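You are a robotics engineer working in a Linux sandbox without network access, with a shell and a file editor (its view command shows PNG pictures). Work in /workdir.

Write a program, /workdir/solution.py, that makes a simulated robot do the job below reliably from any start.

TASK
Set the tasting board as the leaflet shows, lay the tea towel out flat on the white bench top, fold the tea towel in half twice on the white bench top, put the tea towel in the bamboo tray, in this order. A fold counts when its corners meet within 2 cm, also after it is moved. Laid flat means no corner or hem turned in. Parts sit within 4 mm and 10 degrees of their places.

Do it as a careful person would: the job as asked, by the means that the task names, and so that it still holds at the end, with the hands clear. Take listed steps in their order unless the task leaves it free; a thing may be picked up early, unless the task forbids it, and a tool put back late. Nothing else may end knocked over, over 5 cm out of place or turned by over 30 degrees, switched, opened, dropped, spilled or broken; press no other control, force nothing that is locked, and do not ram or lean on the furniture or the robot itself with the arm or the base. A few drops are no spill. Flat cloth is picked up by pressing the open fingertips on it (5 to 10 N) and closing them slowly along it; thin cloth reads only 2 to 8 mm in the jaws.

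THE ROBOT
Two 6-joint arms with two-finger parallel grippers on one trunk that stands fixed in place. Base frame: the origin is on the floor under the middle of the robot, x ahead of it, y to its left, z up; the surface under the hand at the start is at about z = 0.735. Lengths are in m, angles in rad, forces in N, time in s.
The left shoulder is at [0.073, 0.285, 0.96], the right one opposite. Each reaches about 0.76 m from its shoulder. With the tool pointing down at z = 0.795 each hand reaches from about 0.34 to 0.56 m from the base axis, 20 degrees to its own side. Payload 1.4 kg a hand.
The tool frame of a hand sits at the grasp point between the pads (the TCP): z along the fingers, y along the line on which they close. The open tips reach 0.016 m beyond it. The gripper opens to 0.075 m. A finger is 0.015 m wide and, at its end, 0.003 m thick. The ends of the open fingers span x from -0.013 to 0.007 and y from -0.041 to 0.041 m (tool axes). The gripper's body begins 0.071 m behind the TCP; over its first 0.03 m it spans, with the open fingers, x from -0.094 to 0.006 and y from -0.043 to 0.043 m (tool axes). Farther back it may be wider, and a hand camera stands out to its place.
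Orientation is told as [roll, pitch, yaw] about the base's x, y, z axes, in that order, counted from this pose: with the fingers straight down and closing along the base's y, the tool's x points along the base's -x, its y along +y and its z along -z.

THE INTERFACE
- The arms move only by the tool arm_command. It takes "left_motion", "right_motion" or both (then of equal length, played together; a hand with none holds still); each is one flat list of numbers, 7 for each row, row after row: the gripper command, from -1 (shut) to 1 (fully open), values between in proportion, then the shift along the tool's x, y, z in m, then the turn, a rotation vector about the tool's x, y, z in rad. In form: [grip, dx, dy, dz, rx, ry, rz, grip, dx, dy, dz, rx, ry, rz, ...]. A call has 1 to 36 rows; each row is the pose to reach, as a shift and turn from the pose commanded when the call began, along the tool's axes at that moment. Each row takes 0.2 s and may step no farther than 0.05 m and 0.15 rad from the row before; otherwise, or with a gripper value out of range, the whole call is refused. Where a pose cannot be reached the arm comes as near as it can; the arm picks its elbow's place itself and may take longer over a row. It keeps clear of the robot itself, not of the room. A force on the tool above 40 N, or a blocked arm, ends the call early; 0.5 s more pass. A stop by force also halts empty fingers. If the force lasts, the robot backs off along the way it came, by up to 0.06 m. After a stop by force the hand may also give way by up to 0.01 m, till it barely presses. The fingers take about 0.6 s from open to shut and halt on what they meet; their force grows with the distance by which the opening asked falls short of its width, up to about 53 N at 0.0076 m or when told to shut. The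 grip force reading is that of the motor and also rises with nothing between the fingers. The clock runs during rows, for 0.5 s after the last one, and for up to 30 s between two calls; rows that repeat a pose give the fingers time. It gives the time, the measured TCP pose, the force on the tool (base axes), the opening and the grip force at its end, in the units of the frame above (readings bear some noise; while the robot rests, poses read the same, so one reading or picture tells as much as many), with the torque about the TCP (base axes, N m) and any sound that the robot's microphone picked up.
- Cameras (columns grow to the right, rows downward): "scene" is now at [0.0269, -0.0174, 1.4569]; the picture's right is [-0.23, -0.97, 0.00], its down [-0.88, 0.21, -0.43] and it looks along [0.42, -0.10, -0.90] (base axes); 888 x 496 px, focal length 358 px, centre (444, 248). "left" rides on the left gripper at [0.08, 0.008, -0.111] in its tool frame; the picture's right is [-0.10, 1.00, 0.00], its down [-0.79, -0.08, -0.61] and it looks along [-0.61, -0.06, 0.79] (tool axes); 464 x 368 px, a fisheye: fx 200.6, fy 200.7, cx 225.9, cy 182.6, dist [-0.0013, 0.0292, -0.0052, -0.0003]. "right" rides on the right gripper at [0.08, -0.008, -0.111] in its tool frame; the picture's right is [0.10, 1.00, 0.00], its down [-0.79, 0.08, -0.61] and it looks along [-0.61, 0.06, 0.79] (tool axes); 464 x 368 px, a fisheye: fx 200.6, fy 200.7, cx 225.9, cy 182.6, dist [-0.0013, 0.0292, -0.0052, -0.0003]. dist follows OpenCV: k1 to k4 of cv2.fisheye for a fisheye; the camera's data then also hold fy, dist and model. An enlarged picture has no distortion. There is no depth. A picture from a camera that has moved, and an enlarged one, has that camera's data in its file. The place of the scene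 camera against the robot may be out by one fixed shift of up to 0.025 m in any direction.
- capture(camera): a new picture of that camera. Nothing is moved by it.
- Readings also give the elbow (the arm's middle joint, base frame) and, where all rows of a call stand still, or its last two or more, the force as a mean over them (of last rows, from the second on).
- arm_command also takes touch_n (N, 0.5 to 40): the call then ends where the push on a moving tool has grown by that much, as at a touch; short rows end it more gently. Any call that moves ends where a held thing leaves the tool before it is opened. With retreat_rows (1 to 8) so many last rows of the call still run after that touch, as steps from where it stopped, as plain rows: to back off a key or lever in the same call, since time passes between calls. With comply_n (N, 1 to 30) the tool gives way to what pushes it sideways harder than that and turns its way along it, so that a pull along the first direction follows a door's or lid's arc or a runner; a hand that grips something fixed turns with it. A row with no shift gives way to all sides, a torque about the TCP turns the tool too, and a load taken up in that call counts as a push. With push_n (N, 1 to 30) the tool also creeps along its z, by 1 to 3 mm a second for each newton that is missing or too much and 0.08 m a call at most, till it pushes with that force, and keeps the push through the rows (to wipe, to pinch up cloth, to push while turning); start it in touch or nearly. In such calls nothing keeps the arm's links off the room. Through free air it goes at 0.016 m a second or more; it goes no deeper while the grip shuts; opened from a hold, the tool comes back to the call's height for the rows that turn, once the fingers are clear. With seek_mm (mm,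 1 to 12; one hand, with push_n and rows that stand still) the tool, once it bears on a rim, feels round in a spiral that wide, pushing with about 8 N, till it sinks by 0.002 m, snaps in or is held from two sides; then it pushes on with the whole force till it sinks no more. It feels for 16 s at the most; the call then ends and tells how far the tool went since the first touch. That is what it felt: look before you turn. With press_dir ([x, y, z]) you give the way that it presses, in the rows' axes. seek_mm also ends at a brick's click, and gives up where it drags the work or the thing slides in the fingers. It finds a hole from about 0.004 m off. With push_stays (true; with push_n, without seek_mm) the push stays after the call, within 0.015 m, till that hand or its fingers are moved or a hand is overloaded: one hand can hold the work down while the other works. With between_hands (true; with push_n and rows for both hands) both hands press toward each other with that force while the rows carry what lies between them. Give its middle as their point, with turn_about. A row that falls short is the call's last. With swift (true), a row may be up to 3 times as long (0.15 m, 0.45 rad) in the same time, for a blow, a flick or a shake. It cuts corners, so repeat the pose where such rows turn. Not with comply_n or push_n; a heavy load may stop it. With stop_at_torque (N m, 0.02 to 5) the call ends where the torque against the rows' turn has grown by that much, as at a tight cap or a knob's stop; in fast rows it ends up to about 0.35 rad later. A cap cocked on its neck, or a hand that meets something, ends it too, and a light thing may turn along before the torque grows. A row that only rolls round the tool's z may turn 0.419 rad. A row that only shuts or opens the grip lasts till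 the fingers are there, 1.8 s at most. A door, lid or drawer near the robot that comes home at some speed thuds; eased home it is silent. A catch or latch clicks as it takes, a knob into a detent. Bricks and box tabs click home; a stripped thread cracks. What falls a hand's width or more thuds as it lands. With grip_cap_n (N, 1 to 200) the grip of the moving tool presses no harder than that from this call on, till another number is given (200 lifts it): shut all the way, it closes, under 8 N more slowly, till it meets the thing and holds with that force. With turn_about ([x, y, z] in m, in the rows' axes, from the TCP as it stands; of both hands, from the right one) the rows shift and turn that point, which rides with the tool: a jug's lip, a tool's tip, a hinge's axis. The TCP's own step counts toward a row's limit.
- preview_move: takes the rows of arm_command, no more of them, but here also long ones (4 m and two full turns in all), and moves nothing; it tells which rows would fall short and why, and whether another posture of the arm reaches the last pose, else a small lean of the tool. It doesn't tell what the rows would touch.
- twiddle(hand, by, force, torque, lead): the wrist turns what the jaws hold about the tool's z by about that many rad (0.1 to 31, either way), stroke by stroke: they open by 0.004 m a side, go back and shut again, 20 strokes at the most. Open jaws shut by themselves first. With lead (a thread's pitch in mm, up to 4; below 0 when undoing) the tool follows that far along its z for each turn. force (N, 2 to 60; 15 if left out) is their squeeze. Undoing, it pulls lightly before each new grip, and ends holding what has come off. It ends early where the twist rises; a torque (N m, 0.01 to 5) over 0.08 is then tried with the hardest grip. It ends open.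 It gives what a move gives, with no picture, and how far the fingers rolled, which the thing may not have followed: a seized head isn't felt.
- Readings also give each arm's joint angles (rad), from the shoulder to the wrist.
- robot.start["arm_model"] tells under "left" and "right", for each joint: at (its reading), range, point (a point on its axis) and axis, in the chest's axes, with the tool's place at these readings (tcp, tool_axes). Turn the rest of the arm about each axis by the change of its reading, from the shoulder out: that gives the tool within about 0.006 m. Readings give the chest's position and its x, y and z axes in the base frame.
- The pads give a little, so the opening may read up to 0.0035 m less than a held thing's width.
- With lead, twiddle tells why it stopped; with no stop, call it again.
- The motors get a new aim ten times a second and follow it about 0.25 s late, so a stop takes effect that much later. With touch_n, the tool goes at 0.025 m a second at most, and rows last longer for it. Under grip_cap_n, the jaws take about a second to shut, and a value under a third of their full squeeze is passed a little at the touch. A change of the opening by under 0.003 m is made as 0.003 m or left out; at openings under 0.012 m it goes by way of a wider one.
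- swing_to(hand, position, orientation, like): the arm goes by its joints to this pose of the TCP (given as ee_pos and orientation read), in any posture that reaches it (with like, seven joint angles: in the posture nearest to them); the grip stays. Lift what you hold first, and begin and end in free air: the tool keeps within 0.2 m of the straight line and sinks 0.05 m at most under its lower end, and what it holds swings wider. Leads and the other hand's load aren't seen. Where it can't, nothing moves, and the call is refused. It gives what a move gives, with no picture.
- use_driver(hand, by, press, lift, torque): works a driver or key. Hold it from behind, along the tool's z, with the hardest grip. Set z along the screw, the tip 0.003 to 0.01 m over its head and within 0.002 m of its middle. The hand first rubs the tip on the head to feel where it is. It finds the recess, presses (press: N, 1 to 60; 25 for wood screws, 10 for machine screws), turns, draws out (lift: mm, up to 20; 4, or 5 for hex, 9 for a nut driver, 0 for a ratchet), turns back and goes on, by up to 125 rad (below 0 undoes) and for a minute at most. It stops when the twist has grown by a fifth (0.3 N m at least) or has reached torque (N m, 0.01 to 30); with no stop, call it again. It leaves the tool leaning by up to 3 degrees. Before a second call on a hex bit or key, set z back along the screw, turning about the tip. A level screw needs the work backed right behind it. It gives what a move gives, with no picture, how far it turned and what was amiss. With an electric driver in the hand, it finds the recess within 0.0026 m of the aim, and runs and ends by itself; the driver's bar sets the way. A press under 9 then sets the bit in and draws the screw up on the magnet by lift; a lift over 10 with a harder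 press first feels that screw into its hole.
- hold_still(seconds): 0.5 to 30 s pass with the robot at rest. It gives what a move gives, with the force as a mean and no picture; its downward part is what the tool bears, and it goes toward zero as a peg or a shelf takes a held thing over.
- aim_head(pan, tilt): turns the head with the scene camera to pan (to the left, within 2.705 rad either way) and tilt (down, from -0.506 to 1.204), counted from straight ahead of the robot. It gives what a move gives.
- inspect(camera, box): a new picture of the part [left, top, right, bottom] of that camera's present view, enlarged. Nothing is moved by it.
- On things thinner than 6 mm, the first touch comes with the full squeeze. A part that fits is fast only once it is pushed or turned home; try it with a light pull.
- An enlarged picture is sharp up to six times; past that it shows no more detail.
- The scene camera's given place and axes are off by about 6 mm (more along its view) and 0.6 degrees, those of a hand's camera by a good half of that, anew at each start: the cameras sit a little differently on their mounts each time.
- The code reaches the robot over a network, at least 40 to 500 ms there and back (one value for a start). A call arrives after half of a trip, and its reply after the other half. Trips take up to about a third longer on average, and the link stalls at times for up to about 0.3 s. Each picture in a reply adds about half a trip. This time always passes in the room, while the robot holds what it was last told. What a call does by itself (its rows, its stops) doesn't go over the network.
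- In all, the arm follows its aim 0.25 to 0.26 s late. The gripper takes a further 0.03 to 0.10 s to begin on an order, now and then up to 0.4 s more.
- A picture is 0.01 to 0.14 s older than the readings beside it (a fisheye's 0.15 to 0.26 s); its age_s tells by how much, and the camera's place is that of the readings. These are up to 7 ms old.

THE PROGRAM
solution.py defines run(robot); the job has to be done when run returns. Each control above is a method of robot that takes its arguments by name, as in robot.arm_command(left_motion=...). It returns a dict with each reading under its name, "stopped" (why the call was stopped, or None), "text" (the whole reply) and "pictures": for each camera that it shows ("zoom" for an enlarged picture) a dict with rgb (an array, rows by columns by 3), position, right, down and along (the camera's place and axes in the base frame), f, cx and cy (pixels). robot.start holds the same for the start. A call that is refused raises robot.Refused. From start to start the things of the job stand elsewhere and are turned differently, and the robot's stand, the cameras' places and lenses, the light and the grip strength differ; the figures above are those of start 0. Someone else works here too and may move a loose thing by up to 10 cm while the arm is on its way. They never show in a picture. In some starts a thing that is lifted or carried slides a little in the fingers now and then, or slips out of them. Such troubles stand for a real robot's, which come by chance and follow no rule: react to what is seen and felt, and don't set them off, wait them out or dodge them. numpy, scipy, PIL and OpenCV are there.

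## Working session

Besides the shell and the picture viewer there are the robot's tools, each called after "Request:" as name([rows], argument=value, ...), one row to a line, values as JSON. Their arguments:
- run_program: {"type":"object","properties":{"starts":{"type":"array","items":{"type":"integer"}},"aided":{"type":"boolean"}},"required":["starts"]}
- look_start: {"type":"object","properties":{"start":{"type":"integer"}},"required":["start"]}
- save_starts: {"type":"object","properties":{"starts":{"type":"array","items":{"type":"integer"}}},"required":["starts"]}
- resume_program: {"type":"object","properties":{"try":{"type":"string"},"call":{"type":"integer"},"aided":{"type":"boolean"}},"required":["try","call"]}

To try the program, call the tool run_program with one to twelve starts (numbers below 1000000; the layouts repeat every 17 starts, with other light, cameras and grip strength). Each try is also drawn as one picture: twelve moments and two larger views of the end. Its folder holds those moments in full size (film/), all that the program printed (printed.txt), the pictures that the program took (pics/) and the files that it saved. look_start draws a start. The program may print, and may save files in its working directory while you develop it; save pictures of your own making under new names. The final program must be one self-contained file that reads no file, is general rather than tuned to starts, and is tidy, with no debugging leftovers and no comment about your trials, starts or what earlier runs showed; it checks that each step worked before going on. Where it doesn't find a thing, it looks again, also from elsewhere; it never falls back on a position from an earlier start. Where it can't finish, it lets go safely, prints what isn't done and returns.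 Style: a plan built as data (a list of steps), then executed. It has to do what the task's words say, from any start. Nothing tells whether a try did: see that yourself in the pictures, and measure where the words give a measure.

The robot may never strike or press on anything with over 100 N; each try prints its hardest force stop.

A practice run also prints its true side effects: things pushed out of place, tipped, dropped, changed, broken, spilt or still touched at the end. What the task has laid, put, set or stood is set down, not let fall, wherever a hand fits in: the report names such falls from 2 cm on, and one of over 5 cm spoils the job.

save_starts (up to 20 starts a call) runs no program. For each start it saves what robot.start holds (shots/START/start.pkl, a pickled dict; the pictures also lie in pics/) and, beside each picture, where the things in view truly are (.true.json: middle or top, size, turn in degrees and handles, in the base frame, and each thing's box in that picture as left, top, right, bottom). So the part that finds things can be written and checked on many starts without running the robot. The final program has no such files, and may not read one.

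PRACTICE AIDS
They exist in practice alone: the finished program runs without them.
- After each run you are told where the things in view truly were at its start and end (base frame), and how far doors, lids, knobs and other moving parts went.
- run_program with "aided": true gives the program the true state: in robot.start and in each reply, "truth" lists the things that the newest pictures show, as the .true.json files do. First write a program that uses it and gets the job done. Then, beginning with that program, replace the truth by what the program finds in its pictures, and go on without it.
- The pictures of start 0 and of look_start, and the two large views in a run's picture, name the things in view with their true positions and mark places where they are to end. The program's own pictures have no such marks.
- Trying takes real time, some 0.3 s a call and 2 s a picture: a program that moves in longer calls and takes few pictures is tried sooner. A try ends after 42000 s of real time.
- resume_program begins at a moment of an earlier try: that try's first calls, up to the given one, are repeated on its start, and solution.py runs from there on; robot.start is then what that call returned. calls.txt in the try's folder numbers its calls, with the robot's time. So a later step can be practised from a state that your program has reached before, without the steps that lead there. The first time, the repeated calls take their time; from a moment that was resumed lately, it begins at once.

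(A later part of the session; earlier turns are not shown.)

```bash
cd /workdir; cat src/a_base.py src/b_arm.py
```

```text
"""Sets the tasting board, then spreads, folds and puts away the tea towel."""
import contextlib
import itertools
import math
import re
from collections import namedtuple

import cv2
import numpy as np
from scipy import ndimage
from scipy.spatial.transform import Rotation

# ---------------------------------------------------------------- geometry

UP = np.array([0.0, 0.0, 1.0])
TOOL_DOWN = np.diag([-1.0, 1.0, -1.0])
BENCH_Z = 0.735


class Trouble(Exception):
    """A step can't go on as it is."""


class Pose(namedtuple("Pose", "p R")):
    """A place and axes; a @ b chains two poses, a(points) maps points."""

    def __matmul__(self, other):
        return Pose(self.p + self.R @ other.p, self.R @ other.R)

    def __call__(self, points):
        return np.asarray(points, float) @ self.R.T + self.p

    def inverse(self):
        return Pose(-self.R.T @ self.p, self.R.T)

    def shifted(self, by):
        return Pose(self.p + by, self.R)

    def at_height(self, z):
        return Pose(at(self.p, z), self.R)

    def toward(self, other, share):
        return Pose(self.p + share * (other.p - self.p), self.R @ rot(share * rotvec(self.R.T @ other.R)))

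    @property
    def yaw(self):
        return bearing(self.R[:, 0])


def norm(v):
    return np.linalg.norm(v, axis=-1)


def unit(v):
    v = np.asarray(v, float)
    return v / np.maximum(norm(v), 1e-12)[..., None]


def at(xy, z):
    return np.array([xy[0], xy[1], z], float)


def lifted(xy, z):
    xy = np.asarray(xy, float)[..., :2]
    return np.concatenate([xy, np.broadcast_to(z, xy.shape[:-1])[..., None]], -1)


def rot(v):
    return cv2.Rodrigues(np.asarray(v, float))[0]


def rotvec(R):
    return Rotation.from_matrix(R).as_rotvec()


def turn_between(a, b):
    """The smallest rotation that takes direction a to direction b."""
    axis = np.cross(a, b)
    return rot(unit(axis) * math.atan2(norm(axis), a @ b))


def wrap(angle):
    return (angle + np.pi) % (2 * np.pi) - np.pi


def heading(angle):
    return np.stack([np.cos(angle), np.sin(angle)], -1)


def bearing(v):
    return math.atan2(v[1], v[0])


def across(v):
    return np.array([-v[1], v[0]])


def upright(p, yaw=0.0):
    return Pose(np.asarray(p, float), rot(UP * yaw))


def tool_axes(yaw, lean=0.0, roll=0.0):
    """Fingers down, then leaning forward toward the heading yaw."""
    return rot(UP * yaw) @ rot([0, -lean, 0]) @ rot([roll, 0, 0]) @ TOOL_DOWN


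def floats(values):
    return [float(v) for v in values]
# ---------------------------------------------------------------- the arms

SIDES = {"left": 1.0, "right": -1.0}
OTHER = {"left": "right", "right": "left"}
JOINT_LOW = np.array([-2.583, -1.536, 0.035, -1.536, 0.035, -2.059])
JOINT_HIGH = np.array([3.019, 2.059, 3.054, 1.536, 3.107, 2.059])
JOINT_STIFFNESS = np.array([80.0, 80.0, 80.0, 10.0, 10.0, 10.0])
JOINT_DRAG = np.array([0.004, 0.013, 0.011, 0.007, 0.006, 0.006])  # how far friction holds a joint back
UPPER_ARM, FOREARM, FOREARM_BEND = 0.264, math.hypot(0.06, 0.245), math.atan2(0.06, 0.245)
FULL_OPENING, TIP = 0.075, 0.016


def shoulder(hand):
    return np.array([0.06, 0.3 * SIDES[hand], 0.96])


def joints_for(hand, pose):
    """The elbow-up joint angles for a pose of the tool; out of reach, those of the stretched arm."""
    side, x, z = SIDES[hand], pose.R[:, 0], pose.R[:, 2]
    wrist = pose.p - 0.1664 * z - 0.044 * x - shoulder(hand)
    swing = bearing(wrist)
    c, s = math.cos(swing), math.sin(swing)
    pitch = math.atan2(z[0] * c + z[1] * s, z[2]) % (2 * math.pi)
    out = wrist[0] * c + wrist[1] * s - 0.074 * math.sin(pitch) - 0.02
    up = wrist[2] - 0.074 * math.cos(pitch)
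    cosine = (out * out + up * up - UPPER_ARM ** 2 - FOREARM ** 2) / (2 * UPPER_ARM * FOREARM)
    bend = math.acos(min(max(cosine, -1), 1))
    lift = math.atan2(out, up) - math.atan2(FOREARM * math.sin(bend), UPPER_ARM + FOREARM * math.cos(bend))
    elbow = bend + FOREARM_BEND
    axis = np.array([c * math.cos(pitch), s * math.cos(pitch), -math.sin(pitch)])
    return np.array([-side * swing, lift, elbow, wrap(pitch - lift - elbow),
                     math.acos(min(max(side * (z[0] * s - z[1] * c), -1), 1)),
                     side * math.atan2(axis @ pose.R[:, 1], axis @ x)])


def slack(hand, pose):
    """How easily an arm takes a pose: 0 at the end of its reach or of a joint's range, 1 and more with ease."""
    q = joints_for(hand, pose)
    spare = (UPPER_ARM + FOREARM) * (1 - math.cos((q[2] - FOREARM_BEND) / 2))
    return min((q - JOINT_LOW).min() / 0.2, (JOINT_HIGH - q).min() / 0.2, (spare - 0.004) / 0.03)


def arm_at(hand, q):
    """The tool's pose, the joints' places and the joints' axes at these angles."""
    s = SIDES[hand]
    points = np.array([[0.06, 0.3 * s, 0.92], [0.08, 0.3 * s, 0.96], [0.08, 0.3 * s, 1.224], [0.02, 0.3 * s, 1.469],
                       [0.02, 0.3 * s, 1.543], [0.02, 0.3 * s, 1.543], [0.064, 0.1336 * s, 1.543]])
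    axes = np.array([[0, 0, -s], [0, 1, 0], [0, 1, 0], [0, 1, 0], [-s, 0, 0], [0, 1, 0]])
    R = np.array([[1, 0, 0], [0, 0, -s], [0, s, 0]])
    for j in range(6):
        turn = rot(axes[j] * q[j])
        points[j + 1:] = (points[j + 1:] - points[j]) @ turn.T + points[j]
        axes[j + 1:] = axes[j + 1:] @ turn.T
        R = turn @ R
    return Pose(points[6], R), points[:6], axes


def wind_up(hand, q, force):
    """The joints' extra lead that makes the tool press with this force."""
    tool, points, axes = arm_at(hand, q)
    return np.cross(axes, tool.p - points) @ force / JOINT_STIFFNESS


def rows_between(a, b, pace, turn):
    return max(1, math.ceil(norm(b.p - a.p) / pace), math.ceil(norm(rotvec(a.R.T @ b.R)) / turn))


class Stopped(Trouble):
    """The robot ended a move early."""


class Rig:
    """The robot, with moves that make up for the friction in its soft joints and for its readings' errors.

    Poses are as the scene camera has the room; readings and aims are as the robot has them."""

    def __init__(self, robot):
        self.robot = robot
        self.state = dict(robot.start)
        self.aim = {hand: self.reading(hand) for hand in SIDES}
        self.opening = {hand: self.width(hand) for hand in SIDES}
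        self.drag = {hand: np.zeros(6) for hand in SIDES}
        self.offset = {hand: np.zeros(3) for hand in SIDES}
        self.twist = {hand: np.eye(3) for hand in SIDES}
        self.camera_shift = {camera: np.zeros(3) for camera in ("scene", *SIDES)}

    def call(self, tool, **arguments):
        try:
            reply = getattr(self.robot, tool)(**arguments)
        except self.robot.Refused as refusal:
            raise Trouble(f"{tool} was refused: {refusal}") from None
        self.state.update(reply)
        return reply

    def reading(self, hand):
        turn = Rotation.from_euler("xyz", self.state[hand + "_orientation"]).as_matrix()
        return Pose(np.array(self.state[hand + "_ee_pos"], float), turn @ TOOL_DOWN)

    def pose(self, hand):
        reading = self.reading(hand)
        return Pose(reading.p + self.offset[hand], reading.R @ self.twist[hand])

    def as_read(self, hand, pose):
        return Pose(pose.p - self.offset[hand], pose.R @ self.twist[hand].T)

    def slack(self, hand, pose):
        return slack(hand, self.as_read(hand, pose))

    def width(self, hand):
        return self.state[hand + "_gripper_width"]

    def lead(self, hand):
        return joints_for(hand, self.aim[hand]) - joints_for(hand, self.reading(hand))

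    def view(self, camera, picture, white=None):
        view = View(picture, white, self.camera_shift[camera])
        if camera in SIDES:
            view.pose = self.pose(camera) @ self.reading(camera).inverse() @ view.pose
        return view

    def look(self, camera):
        if camera in SIDES:
            self.call("hold_still", seconds=0.5)
        return self.view(camera, self.call("capture", camera=camera)["pictures"][camera])

    def zoom(self, camera, view, points):
        reply = self.call("inspect", camera=camera, box=view.box_round(points))
        return self.view(camera, reply["pictures"]["zoom"], view.white)

    def shift_camera(self, camera, views, by):
        """Corrects a camera's given place, for these views and from now on."""
        self.camera_shift[camera] = self.camera_shift[camera] + views[0].pose.R.T @ by
        for view in views:
            view.pose = view.pose.shifted(by)

    def register(self, hand, views, seen, known):
        """Corrects a hand's pose and its camera's views so that a thing seen by it is where it is known to be."""
        change = known @ seen.inverse()
        tool, reading = change @ self.pose(hand), self.reading(hand)
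        self.offset[hand], self.twist[hand] = tool.p - reading.p, reading.R.T @ tool.R
        for view in views:
            view.pose = change @ view.pose

    def swing(self, hand, pose):
        pose = self.as_read(hand, pose)
        angles = Rotation.from_matrix(pose.R @ TOOL_DOWN).as_euler("xyz")
        like = np.insert(joints_for(hand, pose), 2, 0.0)
        reply = self.call("swing_to", hand=hand, position=floats(pose.p), orientation=floats(angles), like=floats(like))
        self.aim[hand] = self.reading(hand) if reply["stopped"] else pose
        self.drag[hand] = np.clip(self.lead(hand), -JOINT_DRAG, JOINT_DRAG)
        if reply["stopped"]:
            raise Stopped(reply["stopped"])

    def play(self, rows, **options):
        """Sends rows of (aim, opening) to one hand or both."""
        for first in range(0, len(next(iter(rows.values()))), 36):
            part = {hand: rows[hand][first:first + 36] for hand in rows}
            motions = {}
            for hand in rows:
                steps = [(self.aim[hand].inverse() @ aim, opening) for aim, opening in part[hand]]
                motions[hand + "_motion"] = floats(
                    v for step, opening in steps
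                    for v in (np.clip(2 * opening / FULL_OPENING - 1, -1, 1), *step.p, *rotvec(step.R)))
            reply = self.call("arm_command", **motions, **options)
            short = re.search(r"\w+ hand out of reach[^\n]*", reply["text"])
            for hand in rows:
                self.aim[hand], self.opening[hand] = part[hand][-1]
                if reply["stopped"] or short:
                    self.aim[hand] = self.reading(hand)
            if reply["stopped"] or short:
                raise Stopped(reply["stopped"] or short.group(0))

    def move(self, routes, opening=None, pace=0.03, turn=0.11, force=None):
        """Takes hands from where they are through poses; at the last they press with force, if one is given."""
        routes = {hand: [self.reading(hand)] + [self.as_read(hand, pose) for pose in way] for hand, way in routes.items()}
        legs = range(len(next(iter(routes.values()))) - 1)
        counts = [max(rows_between(*way[leg:leg + 2], pace, turn) for way in routes.values()) for leg in legs]
        rows = {}
        for hand, way in routes.items():
            poses = [way[leg].toward(way[leg + 1], (k + 1) / counts[leg]) for leg in legs for k in range(counts[leg])]
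            q, drag, aims = joints_for(hand, way[0]), self.drag[hand], []
            for pose in poses:
                last, q = q, joints_for(hand, pose)
                drag = np.clip(drag + 8 * (q - last), -JOINT_DRAG, JOINT_DRAG)
                aims.append(self.ahead(hand, pose, drag))
            if force is not None:
                aims.append(self.ahead(hand, poses[-1], drag + wind_up(hand, q, force)))
            self.drag[hand] = drag
            goal = self.opening[hand] if opening is None else opening
            rows[hand] = list(zip(aims, np.linspace(self.opening[hand], goal, len(aims) + 1)[1:]))
        self.play(self.spaced(rows))

    @staticmethod
    def ahead(hand, pose, lead):
        """The aim that lies ahead of a pose by these joint angles."""
        q = joints_for(hand, pose)
        return arm_at(hand, q + lead)[0] @ (arm_at(hand, q)[0].inverse() @ pose)

    def spaced(self, rows):
        """The rows, with more put in where a step would be too long."""
        result, last = {hand: [] for hand in rows}, {hand: self.aim[hand] for hand in rows}
        for row in zip(*rows.values()):
            count = max(rows_between(last[hand], aim, 0.049, 0.148) for hand, (aim, _) in zip(rows, row))
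            for hand, (aim, opening) in zip(rows, row):
                result[hand] += [(last[hand].toward(aim, (k + 1) / count), opening) for k in range(count)]
                last[hand] = aim
        return result

    def nudge(self, hand, pose, near=0.0008, tries=4):
        """Works a hand onto a pose close by, joint by joint against their friction."""
        pose = self.as_read(hand, pose)
        for _ in range(tries):
            if norm(self.reading(hand).p - pose.p) < near:
                return
            error = joints_for(hand, pose) - joints_for(hand, self.reading(hand))
            lead, way = self.lead(hand), np.sign(error)
            pushed = way * np.clip(way * lead, 0.8 * JOINT_DRAG, 2.5 * JOINT_DRAG)
            lead = np.where(np.abs(error) > 0.0012, pushed, lead - error)
            self.drag[hand] = np.clip(lead, -JOINT_DRAG, JOINT_DRAG)
            self.play(self.spaced({hand: [(self.ahead(hand, pose, lead), self.opening[hand])]}))

    def grip(self, hands, opening, rows=1, **options):
        self.play({hand: [(self.aim[hand], w) for w in np.linspace(self.opening[hand], opening, rows + 1)[1:]]
                   for hand in hands}, **options)
```

```bash
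cd /workdir; cat src/c_view.py src/d_space.py src/d_things.py
```

```text
# ---------------------------------------------------------------- pictures

class View:
    """A picture with its camera's data and white-balanced colour measures."""

    def __init__(self, picture, white=None, shift=(0, 0, 0)):
        self.rgb = np.asarray(picture["rgb"], np.float32)
        axes = np.array([picture["right"], picture["down"], picture["along"]], float).T
        self.pose = Pose(np.array(picture["position"], float) + axes @ shift, Rotation.from_matrix(axes).as_matrix())
        self.focal = np.array([picture["f"], picture.get("fy", picture["f"])])
        self.centre = np.array([picture["cx"], picture["cy"]]) - 0.5
        self.dist = picture.get("dist") if picture.get("model") == "fisheye" else None
        self.size = np.array(self.rgb.shape[1::-1])
        self.white = self.bench_colour() if white is None else white
        self.rgb /= self.white
        r, g, b = np.moveaxis(self.rgb, -1, 0)
        total = r + g + b + 0.08
        self.light = total / 3
        self.warm = (r - b) / total
        self.red = np.minimum(1.25 * (r + b) - 2.5 * g, 1.5 * (r - g)) / total
        self.green = (g - r) / total
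        off_hue = cv2.blur(g - b, (3, 3))
        self.teal = (g - r - np.maximum(3 * off_hue, -off_hue)) / total

    def bench_colour(self):
        """The colour of the bright, nearly grey part of the picture."""
        px = cv2.blur(self.rgb, (3, 3))[::3, ::3].reshape(-1, 3)
        top, low = px.max(1), px.min(1)
        px = px[(low > 0.74 * top) & (top > 90) & (top < 250)]
        if len(px) < 50:
            return np.full(3, 200.0, np.float32)
        total = px.sum(1)
        level = np.percentile(total, 70)
        bright = px[total >= np.percentile(total, 40)]
        return (np.median(bright / bright.sum(1, keepdims=True), 0) * level).astype(np.float32)

    def project(self, points):
        c = (np.asarray(points, float) - self.pose.p) @ self.pose.R
        if self.dist is None:
            return self.centre + self.focal * c[..., :2] / np.maximum(c[..., 2:], 1e-3)
        r = np.maximum(norm(c[..., :2]), 1e-9)
        return self.centre + self.focal * c[..., :2] * (self.bend(np.arctan2(r, c[..., 2])) / r)[..., None]

    def bend(self, t):
        return t * (1 + sum(k * t ** (2 * i + 2) for i, k in enumerate(self.dist)))

    def rays(self, pixels):
        xy = (np.asarray(pixels, float) - self.centre) / self.focal
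        if self.dist is not None:
            r = np.maximum(norm(xy), 1e-9)
            t = r
            for _ in range(6):
                t = t - (self.bend(t) - r) * 0.9
            return lifted(xy * (np.sin(t) / r)[..., None], np.cos(t)) @ self.pose.R.T
        return unit(lifted(xy, 1.0)) @ self.pose.R.T

    def on_level(self, pixels, z):
        d = self.rays(pixels)
        return self.pose.p + d * ((z - self.pose.p[2]) / np.minimum(d[..., 2:], -1e-3))

    def shows(self, pixels, margin=2):
        inside = np.all((pixels >= margin) & (pixels <= self.size - 1 - margin), -1)
        if self.dist is not None:
            inside &= norm((pixels - self.centre) / self.focal) < 1.08
        return inside

    def covered(self, clouds, margin):
        """A mask of the picture's part that convex clouds of points take up, grown by a margin in pixels."""
        mask = np.zeros(self.light.shape, np.uint8)
        for cloud in clouds:
            uv = np.clip(self.project(cloud), -2000, 2000)
            cv2.fillConvexPoly(mask, cv2.convexHull(np.round(uv).astype(np.int32)), 1)
        return grown(mask, margin)

    def box_round(self, points):
        uv = self.project(points)
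        low = np.clip(uv.min(0), 0, self.size - 12)
        return floats([*low, *np.clip(uv.max(0), low + 10, self.size)])


def sample(image, pixels):
    """Bilinear values of an image at an array of pixel places."""
    uv = np.asarray(pixels, np.float32)
    flat = uv if uv.ndim == 3 else uv.reshape(1, -1, 2)
    values = cv2.remap(np.asarray(image, np.float32), flat, None, cv2.INTER_LINEAR, borderMode=cv2.BORDER_REPLICATE)
    return values.reshape(uv.shape[:-1] + image.shape[2:])


class Chart:
    """A square grid on a level plane, onto which pictures are drawn as seen from above."""

    def __init__(self, middle, half, cell, z=BENCH_Z):
        self.cell, self.z = cell, z
        self.origin = np.asarray(middle[:2], float) - half
        steps = np.arange(int(2 * half / cell) + 1)
        self.shape = (len(steps), len(steps))
        self.points = lifted(self.place(np.stack(np.meshgrid(steps, steps), -1)), z)

    def place(self, cells):
        return self.origin + self.cell * np.asarray(cells, float)

    def cells(self, points):
        return (np.asarray(points, float)[..., :2] - self.origin) / self.cell

    def draw(self, view, image):
        uv = view.project(self.points)
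        values = sample(image, uv)
        values[~view.shows(uv, 0)] = 0
        return values

    def read(self, image, points):
        return sample(image, self.cells(points))


def blobs(mask, least):
    """The connected parts of a mask with at least so many cells, the largest first."""
    count, labels, stats, _ = cv2.connectedComponentsWithStats(mask.astype(np.uint8), connectivity=4)
    order = sorted(range(1, count), key=lambda k: -stats[k, 4])
    return [labels == k for k in order if stats[k, 4] >= least]


def outline(mask):
    contours = cv2.findContours(mask.astype(np.uint8), cv2.RETR_EXTERNAL, cv2.CHAIN_APPROX_NONE)[0]
    return max(contours, key=cv2.contourArea)[:, 0].astype(float)


def disc(radius):
    return cv2.getStructuringElement(cv2.MORPH_ELLIPSE, (2 * int(radius) + 1,) * 2)


def opened(mask, radius):
    return cv2.morphologyEx(mask.astype(np.uint8), cv2.MORPH_OPEN, disc(radius)) > 0


def closed(mask, radius):
    return cv2.morphologyEx(mask.astype(np.uint8), cv2.MORPH_CLOSE, disc(radius)) > 0


def grown(mask, radius):
    return cv2.dilate(mask.astype(np.uint8), disc(radius)) > 0


def find_slab(chart, evidence, half, yaws, band=0.02):
    """The best level pose for a rectangle with evidence for it inside and against it all round, and its score."""
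    reach = int((norm(half) + band) / chart.cell) + 1
    steps = np.arange(-reach, reach + 1) * chart.cell
    grid = np.stack(np.meshgrid(steps, steps), -1)
    found = []
    for yaw in yaws:
        beyond = (np.abs(grid @ rot(UP * yaw)[:2, :2]) - half).max(-1)
        inside, around = beyond <= 0, (beyond > 0) & (beyond <= band)
        score = cv2.filter2D(evidence.astype(np.float32), -1, inside / inside.sum() - around / around.sum(),
                             borderType=cv2.BORDER_CONSTANT)
        _, best, _, cell = cv2.minMaxLoc(score)
        found.append((upright(at(chart.place(cell), chart.z), yaw), best / 2))
    return max(found, key=lambda f: f[1])


def round_spots(chart, mask, inner, outer, least):
    """The places where a mask fills a circle of the inner radius and leaves a band beyond the outer one free."""
    reach = int(outer / chart.cell) + 5
    steps = np.arange(-reach, reach + 1) * chart.cell
    radius = np.hypot(*np.meshgrid(steps, steps))
    inside, around = radius <= inner, (radius >= outer) & (radius <= steps[-1])
    score = cv2.filter2D(mask.astype(np.float32), -1, inside / inside.sum() - around / around.sum())
    score = cv2.GaussianBlur(score, (0, 0), 0.003 / chart.cell)
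    spots = []
    while score.max() > least and len(spots) < 30:
        cell = cv2.minMaxLoc(score)[3]
        spots.append(chart.place(cell))
        cv2.circle(score, cell, int(1.5 * outer / chart.cell), 0, -1)
    return spots


# A stretch of a thing's edges, in its own axes: points, their tangents, directions from inside to
# outside, the picture measure that falls across the edge, and the least fall that counts.
Edge = namedtuple("Edge", "points along outward measure fall")
Fit = namedtuple("Fit", "pose share")


def ring(radius, z, measure, fall, middle=(0.0, 0.0), count=48):
    angles = np.arange(count) * 2 * np.pi / count
    out = lifted(heading(angles), 0.0)
    return Edge(at(middle, z) + radius * out, np.cross(UP, out), out, measure, fall)


def silhouette(eye, cloud, measure, fall, count=64):
    """The outline of a convex cloud of points as seen from eye."""
    sight = unit(cloud.mean(0) - eye)
    side = unit(np.cross(sight, [0.0, 1.0, 0.001]))
    out = heading(np.arange(count) * 2 * np.pi / count) @ np.array([side, np.cross(sight, side)])
    rays = (cloud - eye) / ((cloud - eye) @ sight)[:, None]
    return Edge(cloud[(rays @ out.T).argmax(0)], np.cross(sight, out), out, measure, fall)


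def find_edge(view, pose, edge, reach, hidden):
    """Looks across an edge for its place in the picture: (points, pixel normals, pixels, number in view)."""
    points = pose(edge.points)
    uv = view.project(points)
    tangent = view.project(points + 1e-4 * edge.along @ pose.R.T) - uv
    normal = unit(tangent[:, ::-1] * [1, -1])
    outward = view.project(points + 1e-4 * edge.outward @ pose.R.T) - uv
    normal *= np.where(np.sum(normal * outward, 1) < 0, -1, 1)[:, None]
    scale = view.focal[0] / norm(pose.p - view.pose.p)
    span = max(reach * scale, 2.0)
    pace = max(0.5, span / 24)
    blur = max(0.8, span / 10, 0.00016 * scale) / pace
    pad = int(3 * blur) + 1
    offsets = np.arange(-int(span / pace) - pad, int(span / pace) + pad + 1) * pace
    lines = uv[:, None] + offsets[None, :, None] * normal[:, None]
    image = getattr(view, edge.measure.lstrip("-")) * (-1 if edge.measure[0] == "-" else 1)
    profile = sum(sample(image, lines + side * unit(tangent)[:, None]) for side in (-1.2, 0, 1.2)) / 3
    fall = -ndimage.gaussian_filter1d(profile, blur, axis=1, order=1) * blur * 2.5
    usable = view.shows(lines)
    if hidden is not None:
        usable &= sample(hidden, lines) < 0.01
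    usable = ndimage.minimum_filter1d(usable, 2 * pad - 1, axis=1)
    peak = (fall >= np.roll(fall, 1, 1)) & (fall > np.roll(fall, -1, 1)) & usable & (np.abs(offsets) <= span)
    score = np.where(peak & (fall > edge.fall), fall * (1 - 0.5 * (offsets / span) ** 2), 0)
    rows = np.flatnonzero(score.max(1) > 0)
    k = score.argmax(1)[rows]
    before, best, after = fall[rows, k - 1], fall[rows, k], fall[rows, k + 1]
    offset = offsets[k] + pace * 0.5 * (before - after) / np.minimum(before - 2 * best + after, -1e-9)
    in_view = usable[:, len(offsets) // 2].sum()
    return edge.points[rows], normal[rows], uv[rows] + offset[:, None] * normal[rows], in_view


def fit_pose(views, edges_of, guess, slack, reaches, hidden=None):
    """Moves a thing's pose till its edges lie on those in the pictures.

    slack: how far the guess may be out (shift along, then turn about the base's axes).
    reaches: how far to look for the edges in each round. share: the part of them that fitted."""
    slack = np.maximum(np.asarray(slack, float), 1e-7)
    hidden = hidden or [None] * len(views)
    x, share = np.zeros(6), 0.0

    def moved(x):
        return Pose(guess.p + x[:3], rot(x[3:]) @ guess.R)

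    for reach in reaches:
        pose = moved(x)
        found = [(view, *find_edge(view, pose, edge, reach, mask))
                 for view, mask in zip(views, hidden) for edge in edges_of(pose.inverse()(view.pose.p), reach)]
        if sum(len(f[1]) for f in found) < 10:
            return Fit(pose, 0.0)

        def misses(x):
            pose = moved(x)
            return np.concatenate([np.sum((view.project(pose(points)) - pixels) * normals, 1)
                                   * norm(pose(points) - view.pose.p) / view.focal[0]
                                   for view, points, normals, pixels, _ in found])

        noise = max(0.00012, reach / 12)
        for width in (4, 2, 1, 1):
            miss = misses(x)
            slope = np.stack([(misses(x + 1e-5 * e) - miss) / 1e-5 for e in np.eye(6)], 1)
            weight = 0.2 / (1 + (miss / (2 * width * noise)) ** 2) ** 2 / noise ** 2
            x = x - np.linalg.solve(slope.T @ (slope * weight[:, None]) + np.diag(slack ** -2),
                                    slope.T @ (weight * miss) + x / slack ** 2)
        close = max(0.0005, 0.7 * norm(guess.p - views[0].pose.p) / views[0].focal[0])
        share = np.sum(np.abs(misses(x)) < close) / max(sum(f[4] for f in found), 20)
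    return Fit(moved(x), min(share, 1.0))
# ---------------------------------------------------------------- room for the hands

# An upright block from the bench to its top, with its corners rounded by a radius that adds to its size.
Block = namedtuple("Block", "pose half radius top")
ROBOT_BLOCKS = [Block(upright([-0.04, 0, 0]), np.array([0.2, 0.425]), 0.0, 0.85),
                *(Block(upright(shoulder(hand)), np.zeros(2), 0.06, 1.05) for hand in SIDES)]


def hand_balls(opening):
    """Balls (x, y, z, radius) in the tool's axes that stand for the fingers, the gripper and its camera."""
    balls = [(x, side * (opening / 2 + 0.002 + 0.06 * back), TIP - 0.003 - back, 0.003 + 0.06 * back)
             for side in (-1, 1) for back in (0.0, 0.01, 0.02, 0.032, 0.044, 0.056)
             for x in np.linspace(0.003, -0.005 - back, 2 + int(back / 0.012))]
    balls += [(x, side * (opening / 2 + 0.004), -0.047, 0.009) for side in (-1, 1) for x in (-0.072, -0.087)]
    balls += [(x, y, -0.085, 0.016) for x in (-0.08, -0.044, -0.008) for y in (-0.03, 0.0, 0.03)]
    balls += [(-0.044, 0, -0.125, 0.04), (-0.044, 0, -0.175, 0.05), (0.08, 0, -0.111, 0.018), (0.035, 0, -0.135, 0.012)]
    return np.array(balls)


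def robot_mask(rig, view):
    """The part of a picture that the robot's base, arms and hands take up."""
    cube = np.array(list(itertools.product((-1, 1), repeat=3)))
    clouds = [cube * [0.165, 0.43, 0.05] + [0, 0, 0.8]]
    for hand in SIDES:
        tool, joints, _ = arm_at(hand, joints_for(hand, rig.reading(hand)))
        links = [*joints[1:5], tool([-0.044, 0, -0.09])]
        clouds += [np.concatenate([a + 0.045 * cube, b + 0.045 * cube]) for a, b in zip(links, links[1:])]
        clouds += [tool(ball[:3] + ball[3] * cube) for ball in hand_balls(rig.width(hand))]
    return view.covered(clouds, 2)


class Room:
    """Blocks to keep clear of."""

    def __init__(self, blocks):
        self.blocks = list(blocks)
        self.middles = np.array([block.pose.p[:2] for block in self.blocks]).reshape(-1, 1, 2)
        self.axes = np.array([block.pose.R[:2, :2] for block in self.blocks]).reshape(-1, 2, 2)
        self.halves = np.array([block.half for block in self.blocks]).reshape(-1, 1, 2)
        self.radii, self.tops = np.array([block[2:] for block in self.blocks]).reshape(-1, 2).T[..., None]

    def distance(self, points):
        outside = np.abs((points[:, :2] - self.middles) @ self.axes) - self.halves
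        beside = norm(np.maximum(outside, 0)) + np.minimum(outside.max(-1), 0) - self.radii
        return np.maximum(beside, points[:, 2] - self.tops).min(0, initial=1.0)

    def gap(self, tool, balls):
        """The least distance of balls that ride on the tool."""
        return (self.distance(tool(balls[:, :3])) - balls[:, 3]).min()


def facing_out(hand, point):
    """The heading from a shoulder to a point."""
    return bearing(np.asarray(point)[:2] - shoulder(hand)[:2])


def tool_yaw(pose):
    return wrap(bearing(pose.R[:, 1]) - np.pi / 2)


def drawn_in(rig, hand, pose, least=0.2):
    """The pose, brought toward the shoulder (or away from it) as far as it takes for the arm to reach it."""
    inward = -at(heading(facing_out(hand, pose.p)), 0)
    options = (pose.shifted(inward * by) for by in (*np.arange(0, 0.2, 0.005), *np.arange(-0.02, -0.2, -0.02)))
    return next((option for option in options if rig.slack(hand, option) > least), pose)


def way_round(rig, hand, a, b):
    """Poses from a to b round the shoulder, with the wrist turning the way that it can."""
    ends = []
    for pose in (a, b):
        out = facing_out(hand, pose.p)
        ends.append([out, norm((pose.p - shoulder(hand))[:2]), wrap(tool_yaw(pose) - out), pose.p[2]])
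    ends = np.array(ends)
    tilts = [Pose(np.zeros(3), rot(-UP * tool_yaw(pose)) @ pose.R) for pose in (a, b)]
    count = max(2, math.ceil(norm(b.p - a.p) / 0.028), math.ceil(abs(ends[1, 2] - ends[0, 2]) / 0.2))
    way = []
    for share in np.arange(1, count) / count:
        out, radius, turn, z = ends[0] + share * (ends[1] - ends[0])
        place = at(shoulder(hand)[:2] + radius * heading(out), z)
        way.append(drawn_in(rig, hand, Pose(place, rot(UP * (out + turn)) @ tilts[0].toward(tilts[1], share).R), 0.05))
    return way + [b]


def way_over(rig, hand, b, balls, room, spare=0.014):
    """The lowest way that rises from where the hand is, keeps clear of the room and ends straight over b."""
    a = rig.pose(hand)
    for z in np.arange(max(a.p[2], b.p[2]), max(a.p[2], b.p[2]) + 0.2, 0.005):
        up, over = (drawn_in(rig, hand, pose.at_height(z), 0.02) for pose in (a, b))
        way = way_round(rig, hand, up, over)
        ends = min(room.gap(up, balls), room.gap(over, balls), spare)
        if ends > 0.4 * spare and all(room.gap(pose, balls) >= ends - 0.001 for pose in way):
            break
    return [up, *way]
# ---------------------------------------------------------------- the things

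# The board's own axes: origin in the middle of its top, the cup row on the -y side.
BOARD_HALF, BOARD_THICK, SEAT_DEPTH = np.array([0.1, 0.075]), 0.016, 0.005
BOARD_Z = BENCH_Z + BOARD_THICK
POT_SEAT = np.array([0.0, 0.036])
CUP_SEATS = np.array([[-0.0673, -0.0405], [0.0, -0.0405], [0.0673, -0.0405]])
POT_SEAT_RADIUS, CUP_SEAT_RADIUS = 0.0228, 0.0158
TRAY_HALF, TRAY_RIM_Z, TRAY_FLOOR_Z = np.array([0.1075, 0.1075]), BENCH_Z + 0.022, BENCH_Z + 0.004
BENCH_HALF = np.array([0.34, 0.58])


def slab_edges(eye, half, thick, corner=0.006, measure="warm"):
    """The outline of a slab whose top is at its origin."""
    edges = []
    for axis, sign in itertools.product((0, 1), (-1, 1)):
        out = sign * np.eye(3)[axis]
        along = np.cross(UP, out)
        foot = -thick if eye @ out > half[axis] else 0.0
        run = np.linspace(-1, 1, 30)[:, None] * (half[1 - axis] - corner)
        edges.append(Edge(out * half[axis] + run * along + UP * foot,
                          np.tile(along, (30, 1)), np.tile(out, (30, 1)), measure, 0.03))
    return edges


def board_edges(eye, reach):
    edges = slab_edges(eye, BOARD_HALF, BOARD_THICK)
    if reach < 0.005:
        edges.append(ring(POT_SEAT_RADIUS, 0.0, "-light", 0.012, POT_SEAT))
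        edges += [ring(CUP_SEAT_RADIUS, 0.0, "-light", 0.012, seat, 36) for seat in CUP_SEATS]
    return edges


def tray_edges(eye, reach):
    return slab_edges(eye, TRAY_HALF, TRAY_RIM_Z - BENCH_Z, 0.02)


def bench_edges(eye, reach):
    return slab_edges(eye, BENCH_HALF, 0.025, 0.02, "-green")


def turned(profile):
    """Points on the round body with this profile of (radius, height), given in mm."""
    circle = heading(np.arange(90) * 2 * np.pi / 90)
    return np.concatenate([lifted(circle * r / 1000, z / 1000) for r, z in profile])


def tube(knots):
    """Balls (x, y, z, radius) along a line of (x, z, radius), given in mm."""
    knots = np.array(knots) / 1000
    steps = np.linspace(0, len(knots) - 1, 4 * len(knots))
    x, z, radius = (np.interp(steps, np.arange(len(knots)), column) for column in knots.T)
    return np.stack([x, 0 * x, z, radius], 1)


# A part's own axes: origin in the middle of its foot; the pot's spout points along -x.
CUP_BODY = turned([(14.5, 0), (22, 18), (24.3, 26), (25, 35)])
POT_BODY = turned([(21.4, 0), (27, 14), (29, 21), (29, 33), (26.3, 42), (21.1, 48)])
LID_BODY = turned([(16.6, 0), (22, 7), (22, 9.3), (6.5, 25), (3, 27)])
POT_LIMBS = np.concatenate([
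    tube([(28, 39.5, 3.2), (39.7, 41, 3.2), (46, 37, 3.2), (47.8, 29, 3.2), (46, 23, 3.2), (41.6, 20.3, 3.2), (30, 19, 3.2)]),
    tube([(-29, 20.5, 5.5), (-41.7, 26, 4.5), (-46, 33, 4), (-49.3, 41, 3.2)])])
CUP_MOUTH, POT_MOUTH = 0.0225, 0.0191


def cup_edges(eye, reach):
    edges = [ring(CUP_MOUTH, 0.035, "green", 0.012, count=64)]
    if reach < 0.0025:
        edges.append(ring(CUP_MOUTH, 0.035, "-light", 0.03, count=64))
    return edges


def pot_edges(eye, reach):
    edges = [silhouette(eye, POT_BODY, "red", 0.04)]
    if reach < 0.005:
        edges.append(ring(POT_MOUTH, 0.048, "-light", 0.012))
    return edges


def lid_edges(eye, reach):
    return [silhouette(eye, LID_BODY, "red", 0.04)]


# held_at: the height at which the pads hold it; sunk: how far up the fingers that lies from their tips.
Kind = namedtuple("Kind", "name body edges radius height width held_at sunk")
CUP = Kind("cup", CUP_BODY, cup_edges, 0.025, 0.035, 0.049, 0.028, 0.009)
POT = Kind("teapot", POT_BODY, pot_edges, 0.029, 0.048, 0.057, 0.027, 0.011)
LID = Kind("lid", LID_BODY, lid_edges, 0.022, 0.027, 0.0125, 0.022, 0.005)


def finger_edges(opening):
    """The two edges that taper toward each fingertip, in the tool's axes."""
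    back, edges = np.linspace(0.002, 0.017, 16)[:, None], []
    for side in (-1, 1):
        for start, way, outward in (([-0.0065, 0.0004, TIP], [-1, 0, -1], -1), ([0.0065, 0.0034, TIP], [0, 0.17, -1], 1)):
            start, way = (start + np.array([0, opening / 2, 0])) * [1, side, 1], np.array(way) * [1, side, 1]
            edges.append(Edge(start + back * way, np.tile(unit(way), (16, 1)),
                              np.tile([0, side * outward, 0], (16, 1)), "-light", 0.05))
    return edges
```

```bash
cd /workdir; cat src/e_find.py src/f_world.py
```

```text
# ---------------------------------------------------------------- finding the things

Part = namedtuple("Part", "kind pose")
Seat = namedtuple("Seat", "name kind place")  # place: in the board's axes
SEATS = [Seat("teapot", POT, upright(at(POT_SEAT, -SEAT_DEPTH))),
         Seat("lid", LID, upright(at(POT_SEAT, -SEAT_DEPTH + 0.041))),
         *(Seat(f"cup {k + 1}", CUP, upright(at(seat, -SEAT_DEPTH))) for k, seat in enumerate(CUP_SEATS))]
WORK_MIDDLE = np.array([0.4, 0.0])


def is_wood(view):
    return (view.warm > 0.07) & (view.green < -0.02) & (view.red < 0.06)


def is_bare(view):
    return (np.abs(view.warm) < 0.04) & (np.abs(view.green) < 0.025) & (view.light > 0.5)


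def is_clay(view):
    return view.red > 0.07


def is_glaze(view):
    return (view.green > 0.025) & (view.teal < 0.03)


def is_cloth(view):
    return view.teal > 0.05


def beyond_edge(slab, half, points):
    """How far points lie outside a rectangle, seen from above (below 0: inside)."""
    return (np.abs((np.asarray(points)[..., :2] - slab.p[:2]) @ slab.R[:2, :2]) - half).max(-1)


def slab_corners(slab, half, margin=0.0):
    return slab(lifted((half + margin) * np.array([[-1, -1], [1, -1], [1, 1], [-1, 1]]), 0.0))


def levelled(pose, z):
    return upright(at(pose.p, z), pose.yaw)


def find_bench(view, robot_mask):
    chart = Chart(WORK_MIDDLE, 1.1, 0.008)
    white = chart.draw(view, (is_bare(view) | is_cloth(view)) & ~robot_mask)
    green = chart.draw(view, (view.green > 0.03) & ~is_cloth(view) & ~robot_mask)
    leaflet_or_board = grown(opened(chart.draw(view, is_wood(view)) > 0.5, 2), 0.1 / chart.cell)
    evidence = white * ~leaflet_or_board - np.where(opened(green > 0.5, 4), 2.0, 0.0)
    rough, score = find_slab(chart, evidence, BENCH_HALF, np.radians(np.arange(-90, 90, 3)), 0.04)
    if score < 0.3:
        raise Trouble("the white bench top isn't in view")
    return fit_pose([view], bench_edges, rough, [0.05, 0.05, 0, 0, 0, 0.15], [0.06, 0.04, 0.02, 0.01],
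                    [robot_mask.astype(np.float32)]).pose


def wood_evidence(view, chart):
    return chart.draw(view, np.where(is_wood(view), 1.0, -1.0 * is_bare(view)))


def not_board(view):
    """What may hide the board: the dark hand, clay, glaze and cloth."""
    dark = (view.light < 0.5) & (view.warm < 0.07)
    return grown(opened(dark & (view.light < 0.33) | is_clay(view) | (view.green > 0.03), 1), 1).astype(np.float32)


def board_in_scene(rig, view):
    """The board's pose by the scene camera, its real height as that camera sees it, and the enlarged picture."""
    chart = Chart(WORK_MIDDLE, 0.65, 0.005, BOARD_Z)
    rough, score = find_slab(chart, wood_evidence(view, chart), BOARD_HALF, np.radians(np.arange(0, 180, 6)))
    if score < 0.45:
        raise Trouble("the tasting board isn't in view")
    corners = slab_corners(rough, BOARD_HALF, 0.02)
    close = rig.zoom("scene", view, np.concatenate([corners, corners + 0.06 * UP]))
    hidden, fits = [not_board(close)], []
    for yaw in (0, np.pi):
        guess = rough @ upright(np.zeros(3), yaw)
        fit = fit_pose([close], board_edges, guess, [0.02, 0.02, 0.02, 0.008, 0.008, 0.1],
                       [0.012, 0.006, 0.003, 0.0015, 0.001], hidden)
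        fits.append((fit.share + clay_or_glaze(close, fit.pose), fit))
    fit = max(fits, key=lambda f: f[0])[1]
    if fit.share < 0.45:
        raise Trouble("the tasting board doesn't show clearly")
    return fit.pose, close


def clay_or_glaze(view, board):
    """How much of the pot and the cups shows where they would stand on a board in this pose."""
    tops = [(seat.kind, view.project((board @ seat.place)(UP * seat.kind.height))) for seat in SEATS]
    return sum(0.2 * float(sample(is_glaze(view) if kind is CUP else is_clay(view), uv)) for kind, uv in tops)


def find_leaflet(view, bench, board):
    """The block that the leaflet's stand takes up, from the brown pictures on it; None if it doesn't show."""
    chart = Chart(board.p, 0.55, 0.004)
    prints = opened(ndimage.binary_fill_holes(chart.draw(view, view.warm > 0.05) > 0.5), 2)
    prints &= beyond_edge(board, BOARD_HALF, chart.points) > 0.03
    prints &= beyond_edge(bench, BENCH_HALF, chart.points) < 0.0
    back = bench.R[:, 0] * np.sign(bench.R[:, 0] @ bench.p)
    patches = [chart.points[blob] for blob in blobs(prints, 0.0025 / chart.cell ** 2)]
    patches = [p for p in patches if (p.mean(0) - board.p) @ back > 0.08 and len(p) * chart.cell ** 2 < 0.035]
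    if len(patches) < 2:
        return None
    points = np.concatenate(patches)
    facing = max((at(heading(bearing(back) + turn), 0) for turn in np.arange(-0.6, 0.6, 0.02)),
                 key=lambda d: (points @ d).min() - points.mean(0) @ d)
    front = (points @ facing).min()
    row = points[points @ facing < front + 0.1] @ np.cross(UP, facing)
    middle = (front + 0.085) * facing + (row.min() + row.max()) / 2 * np.cross(UP, facing)
    return Block(upright(at(middle, BENCH_Z), bearing(facing)), np.array([0.095, 0.22]), 0.0, BENCH_Z + 0.27)


def find_tray(view, middle, reach, others):
    """The tray's pose in a view, and how much of it showed; others: blocks that it can't be."""
    chart = Chart(middle, reach, 0.005, TRAY_RIM_Z - 0.005)
    evidence = wood_evidence(view, chart)
    for block in others:
        evidence[beyond_edge(block.pose, block.half, chart.points) < 0.02] = -1
    rough, score = find_slab(chart, evidence, TRAY_HALF, np.radians(np.arange(-45, 45, 5)))
    fit = fit_pose([view], tray_edges, rough.at_height(TRAY_RIM_Z), [0.01, 0.01, 0.005, 0.01, 0.01, 0.1],
                   [0.012, 0.006, 0.003], [not_board(view)])
    return fit.pose, score if fit.share > 0.4 else 0.0


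def spots_of(kind, view, middle, reach):
    """Where parts of a kind may stand, going by their colour and size."""
    if kind is CUP:
        chart = Chart(middle, reach, 0.002, BENCH_Z + CUP.height)
        return round_spots(chart, chart.draw(view, is_glaze(view)), 0.017, 0.027, 0.4)
    chart = Chart(middle, reach, 0.002, BENCH_Z + (0.03 if kind is POT else 0.01))
    clay = closed(chart.draw(view, is_clay(view)) > 0.5, 2)
    clay = ndimage.binary_fill_holes(clay)
    return round_spots(chart, clay, *((0.028, 0.038, 0.62) if kind is POT else (0.018, 0.027, 0.62)))


def fit_part(kind, views, guess, shift, tilt, hidden=None):
    reaches = [r for r in (0.012, 0.007, 0.004) if r < 1.6 * np.max(shift)] + [0.003, 0.002, 0.001, 0.0007]
    return fit_pose(views, kind.edges, guess, [*np.broadcast_to(shift, 3), tilt, tilt, 0.0], reaches, hidden)


def spout_turn(view, pot, turns):
    """The pot's pose, turned about its axis so that its handle and spout lie on those in the picture."""
    clay = is_clay(view) | (view.light < 0.1) & (view.red > 0.05)
    centre = view.project(pot(UP * 0.025))
    scale = view.focal[0] / norm(pot.p - view.pose.p)
    rows, columns = np.indices(clay.shape)
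    near = (np.hypot(columns - centre[0], rows - centre[1]) < 0.06 * scale) & ~view.covered([pot(POT_BODY)], 2)
    evidence = (np.where(clay, 1.0, -1.0 * (view.light > 0.33)) * near).astype(np.float32)

    def overlap(turn):
        mask = np.zeros(clay.shape, np.uint8)
        balls = (pot @ upright(np.zeros(3), turn))(POT_LIMBS[:, :3])
        radii = POT_LIMBS[:, 3] * view.focal[0] / ((balls - view.pose.p) @ view.pose.R[:, 2])
        for uv, radius in zip(np.round(view.project(balls) * 8).astype(int), radii):
            cv2.circle(mask, tuple(map(int, uv)), int(radius * 8), 1, -1, cv2.LINE_8, 3)
        return cv2.sumElems(cv2.bitwise_and(evidence, evidence, mask=mask))[0]

    best = max(turns, key=overlap)
    best = max(best + np.arange(-0.05, 0.051, 0.01), key=overlap)
    return pot @ upright(np.zeros(3), best)


def seats_filled(view, board):
    """The seats in which the right part stands, going by an enlarged picture of the board."""
    filled = []
    for seat in SEATS:
        place = board @ seat.place
        if seat.kind is LID:
            mouth = sample(view.light, view.project(place(turned([(8, 10), (13, 10)])))).mean()
            belly = np.percentile(sample(view.light, view.project(place(turned([(24, 4)])))), 70)
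            there = SEATS[0] in filled and mouth > 0.62 * belly
        else:
            fit = fit_part(seat.kind, [view], place, [0.003, 0.003, 0.0005], 0.02)
            there = fit.share > 0.45 and norm(fit.pose.p - place.p) < 0.003
            if there and seat.kind is POT:
                there = abs(wrap(spout_turn(view, fit.pose, np.arange(-3.1, 3.2, 0.1)).yaw - place.yaw)) < 0.14
        if there:
            filled.append(seat)
    return filled
# ---------------------------------------------------------------- what is where

def parked(hand):
    return Pose(np.array([0.06, 0.56 * SIDES[hand], 0.97]), tool_axes(1.5 * SIDES[hand]))


def part_blocks(part):
    pose, kind = upright(part.pose.p, part.pose.yaw), part.kind
    base = pose.p[2]
    if kind is LID:
        return [Block(pose, np.zeros(2), kind.radius, base + 0.013), Block(pose, np.zeros(2), 0.007, base + kind.height)]
    blocks = [Block(pose, np.zeros(2), kind.radius, base + kind.height)]
    if kind is POT:
        blocks.append(Block(pose, np.array([0.048, 0.0]), 0.005, base + 0.045))
    return blocks


class Job:
    """The robot and what is known of the bench."""

    def __init__(self, robot):
        self.rig = Rig(robot)
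        self.bench = self.board = self.leaflet = self.tray = None
        self.placed = {}  # by seat name: the part's pose in the board's axes
        self.loose, self.cloth_blocks = [], []
        self.held = {}  # by hand: the part in it, posed in the tool's axes
        self.tuned = set()  # the hands whose cameras have been set against their fingers
        self.failed = []  # ways of taking hold that came to nothing

    def blocks(self, without=None):
        blocks = [*ROBOT_BLOCKS, Block(self.board, BOARD_HALF, 0.0, BOARD_Z)]
        if self.leaflet:
            blocks.append(self.leaflet)
        if self.tray:
            blocks.append(Block(self.tray, TRAY_HALF, 0.0, TRAY_RIM_Z))
        return blocks + [block for part in self.on_board() + self.loose if part is not without
                         for block in part_blocks(part)]

    def on_board(self):
        return [Part(seat.kind, self.board @ self.placed[seat.name]) for seat in SEATS if seat.name in self.placed]

    def in_open(self, point, margin):
        """Whether a point is on the bench, and neither on nor behind the leaflet."""
        behind = self.leaflet and beyond_edge(self.leaflet.pose @ upright([0.3, 0, 0]),
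                                              self.leaflet.half + [0.31, 0.1], point) < 0
        return beyond_edge(self.bench, BENCH_HALF, point) < -margin and not behind

    def rise(self, hand):
        """Lifts an empty hand well over the things on the bench."""
        pose = self.rig.pose(hand)
        if pose.p[2] < 0.885:
            heights = (max(pose.p[2], 0.83), 0.9)
            self.rig.move({hand: [drawn_in(self.rig, hand, pose.at_height(z), 0.05) for z in heights]})

    def park(self):
        for hand in SIDES:
            if norm(self.rig.pose(hand).p - parked(hand).p) > 0.05:
                self.rise(hand)
                self.rig.swing(hand, parked(hand))

    def come_to(self, hand, pose, opening):
        """Brings an empty hand down to a pose from above."""
        rig = self.rig
        self.rise(hand)
        rig.swing(hand, drawn_in(rig, hand, pose.at_height(max(pose.p[2], 0.91)), 0.3))
        rig.move({hand: [drawn_in(rig, hand, pose.at_height(max(pose.p[2], 0.84)), 0.02), pose]}, opening)

    def survey(self):
        """Looks the bench over with the arms out of the way; gives the picture."""
        rig = self.rig
        self.park()
        view = rig.look("scene")
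        board, close = board_in_scene(rig, view)
        if self.board is None:
            rig.shift_camera("scene", [view, close], UP * (BOARD_Z - board.p[2]))
            board = board.at_height(BOARD_Z)
            self.bench = find_bench(view, robot_mask(rig, view))
            self.placed = {seat.name: seat.place for seat in seats_filled(close, board)}
        else:
            board = Pose(close.on_level(close.project(board.p), BOARD_Z), board.R)
        self.board = levelled(board, BOARD_Z)
        self.leaflet = find_leaflet(view, self.bench, self.board) or self.leaflet
        others = [block for block in (Block(self.board, BOARD_HALF, 0.0, BOARD_Z), self.leaflet) if block]
        tray, score = find_tray(view, WORK_MIDDLE, 0.75, others)
        if score > 0.55:
            self.tray = levelled(tray, BENCH_Z)
        self.cloth_blocks = self.heap_blocks(view)
        self.loose = self.loose_parts(view) if len(self.placed) < len(SEATS) else []
        dbg("survey", self.board.p, np.degrees(self.board.yaw), list(self.placed), *[(p.kind.name, p.pose.p.round(3).tolist()) for p in self.loose])
        return view

    def heap_blocks(self, view):
        """Posts that stand for the crumpled towel."""
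        chart = Chart(WORK_MIDDLE, 0.6, 0.005, BENCH_Z + 0.01)
        cloth = (chart.draw(view, is_cloth(view)) > 0.5) & (beyond_edge(self.bench, BENCH_HALF, chart.points) < -0.02)
        depth = ndimage.distance_transform_edt(opened(cloth, 1))[::4, ::4] * chart.cell
        return [Block(upright(point), np.zeros(2), 0.011, BENCH_Z + min(0.02 + inset, 0.055))
                for point, inset in zip(chart.points[::4, ::4][depth > 0], depth[depth > 0])]

    def loose_parts(self, view):
        parts = []
        for kind in (POT, LID, CUP):
            for spot in spots_of(kind, view, WORK_MIDDLE, 0.75):
                taken = any(norm(spot - part.pose.p[:2]) < 0.033 for part in self.on_board() + parts)
                if taken or not self.in_open(spot, 0.0):
                    continue
                base = BOARD_Z - 0.002 if beyond_edge(self.board, BOARD_HALF, spot) < 0 else BENCH_Z
                middle = view.on_level(view.project(at(spot, BENCH_Z + 0.7 * kind.height)), base + 0.7 * kind.height)
                close = self.rig.zoom("scene", view, middle + 0.065 * np.concatenate([np.eye(3), -np.eye(3)]))
                fit = fit_part(kind, [close], upright(at(middle, base)), [0.005, 0.005, 0.0005], 0.01)
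                if fit.share > 0.5:
                    pose = spout_turn(close, fit.pose, np.arange(-3.1, 3.2, 0.1)) if kind is POT else fit.pose
                    parts.append(Part(kind, levelled(pose, base)))
                else:
                    dbg("not a", kind.name, spot, fit.share)
        return parts

    def hand_view(self, hand):
        """A picture by a hand's camera, whose place is set against the fingertips at the first chance."""
        rig = self.rig
        view = rig.look(hand)
        if hand not in self.tuned and hand not in self.held and rig.width(hand) > 0.03:
            tool = rig.pose(hand)
            fit = fit_pose([view], lambda eye, reach: finger_edges(rig.width(hand)), tool,
                           [0.004, 0.004, 0.004, 0, 0, 0], [0.006, 0.004, 0.002, 0.001])
            dbg("fingers", hand, tool.inverse()(fit.pose.p), fit.share)
            if fit.share > 0.7:
                rig.shift_camera(hand, [view], tool.p - fit.pose.p)
                self.tuned.add(hand)
        return view

    def sight_board(self, hand, view, parts=()):
        """Sets a hand right by the board as its camera sees it; True if the board is not where it was."""
        rig = self.rig
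        clouds = [part.pose(part.kind.body) for part in parts]
        hidden = [np.maximum(not_board(view), view.covered(clouds, 3))]

        def fitted(guess):
            return fit_pose([view], board_edges, guess, [0.012, 0.012, 0.008, 0.04, 0.04, 0.08],
                            [0.02, 0.012, 0.006, 0.003, 0.002, 0.001], hidden)

        fit = fitted(self.board)
        if fit.share < 0.65:
            chart = Chart(self.board.p, 0.25, 0.004, BOARD_Z)
            rough, _ = find_slab(chart, wood_evidence(view, chart), BOARD_HALF, self.board.yaw + np.arange(-0.6, 0.61, 0.06))
            fit = max(fit, fitted(rough), key=lambda f: f.share)
        moved = norm(fit.pose.p - self.board.p) > 0.035 or abs(wrap(fit.pose.yaw - self.board.yaw)) > 0.17
        dbg("board seen", (fit.pose.p - self.board.p) * 1e3, np.degrees(rotvec(fit.pose.R @ self.board.R.T)), fit.share)
        if fit.share < 0.5:
            raise Trouble("the hand's camera doesn't show the board clearly")
        if moved:
            self.board = levelled(fit.pose, BOARD_Z)
        rig.register(hand, [view], fit.pose, self.board)
        return moved
```

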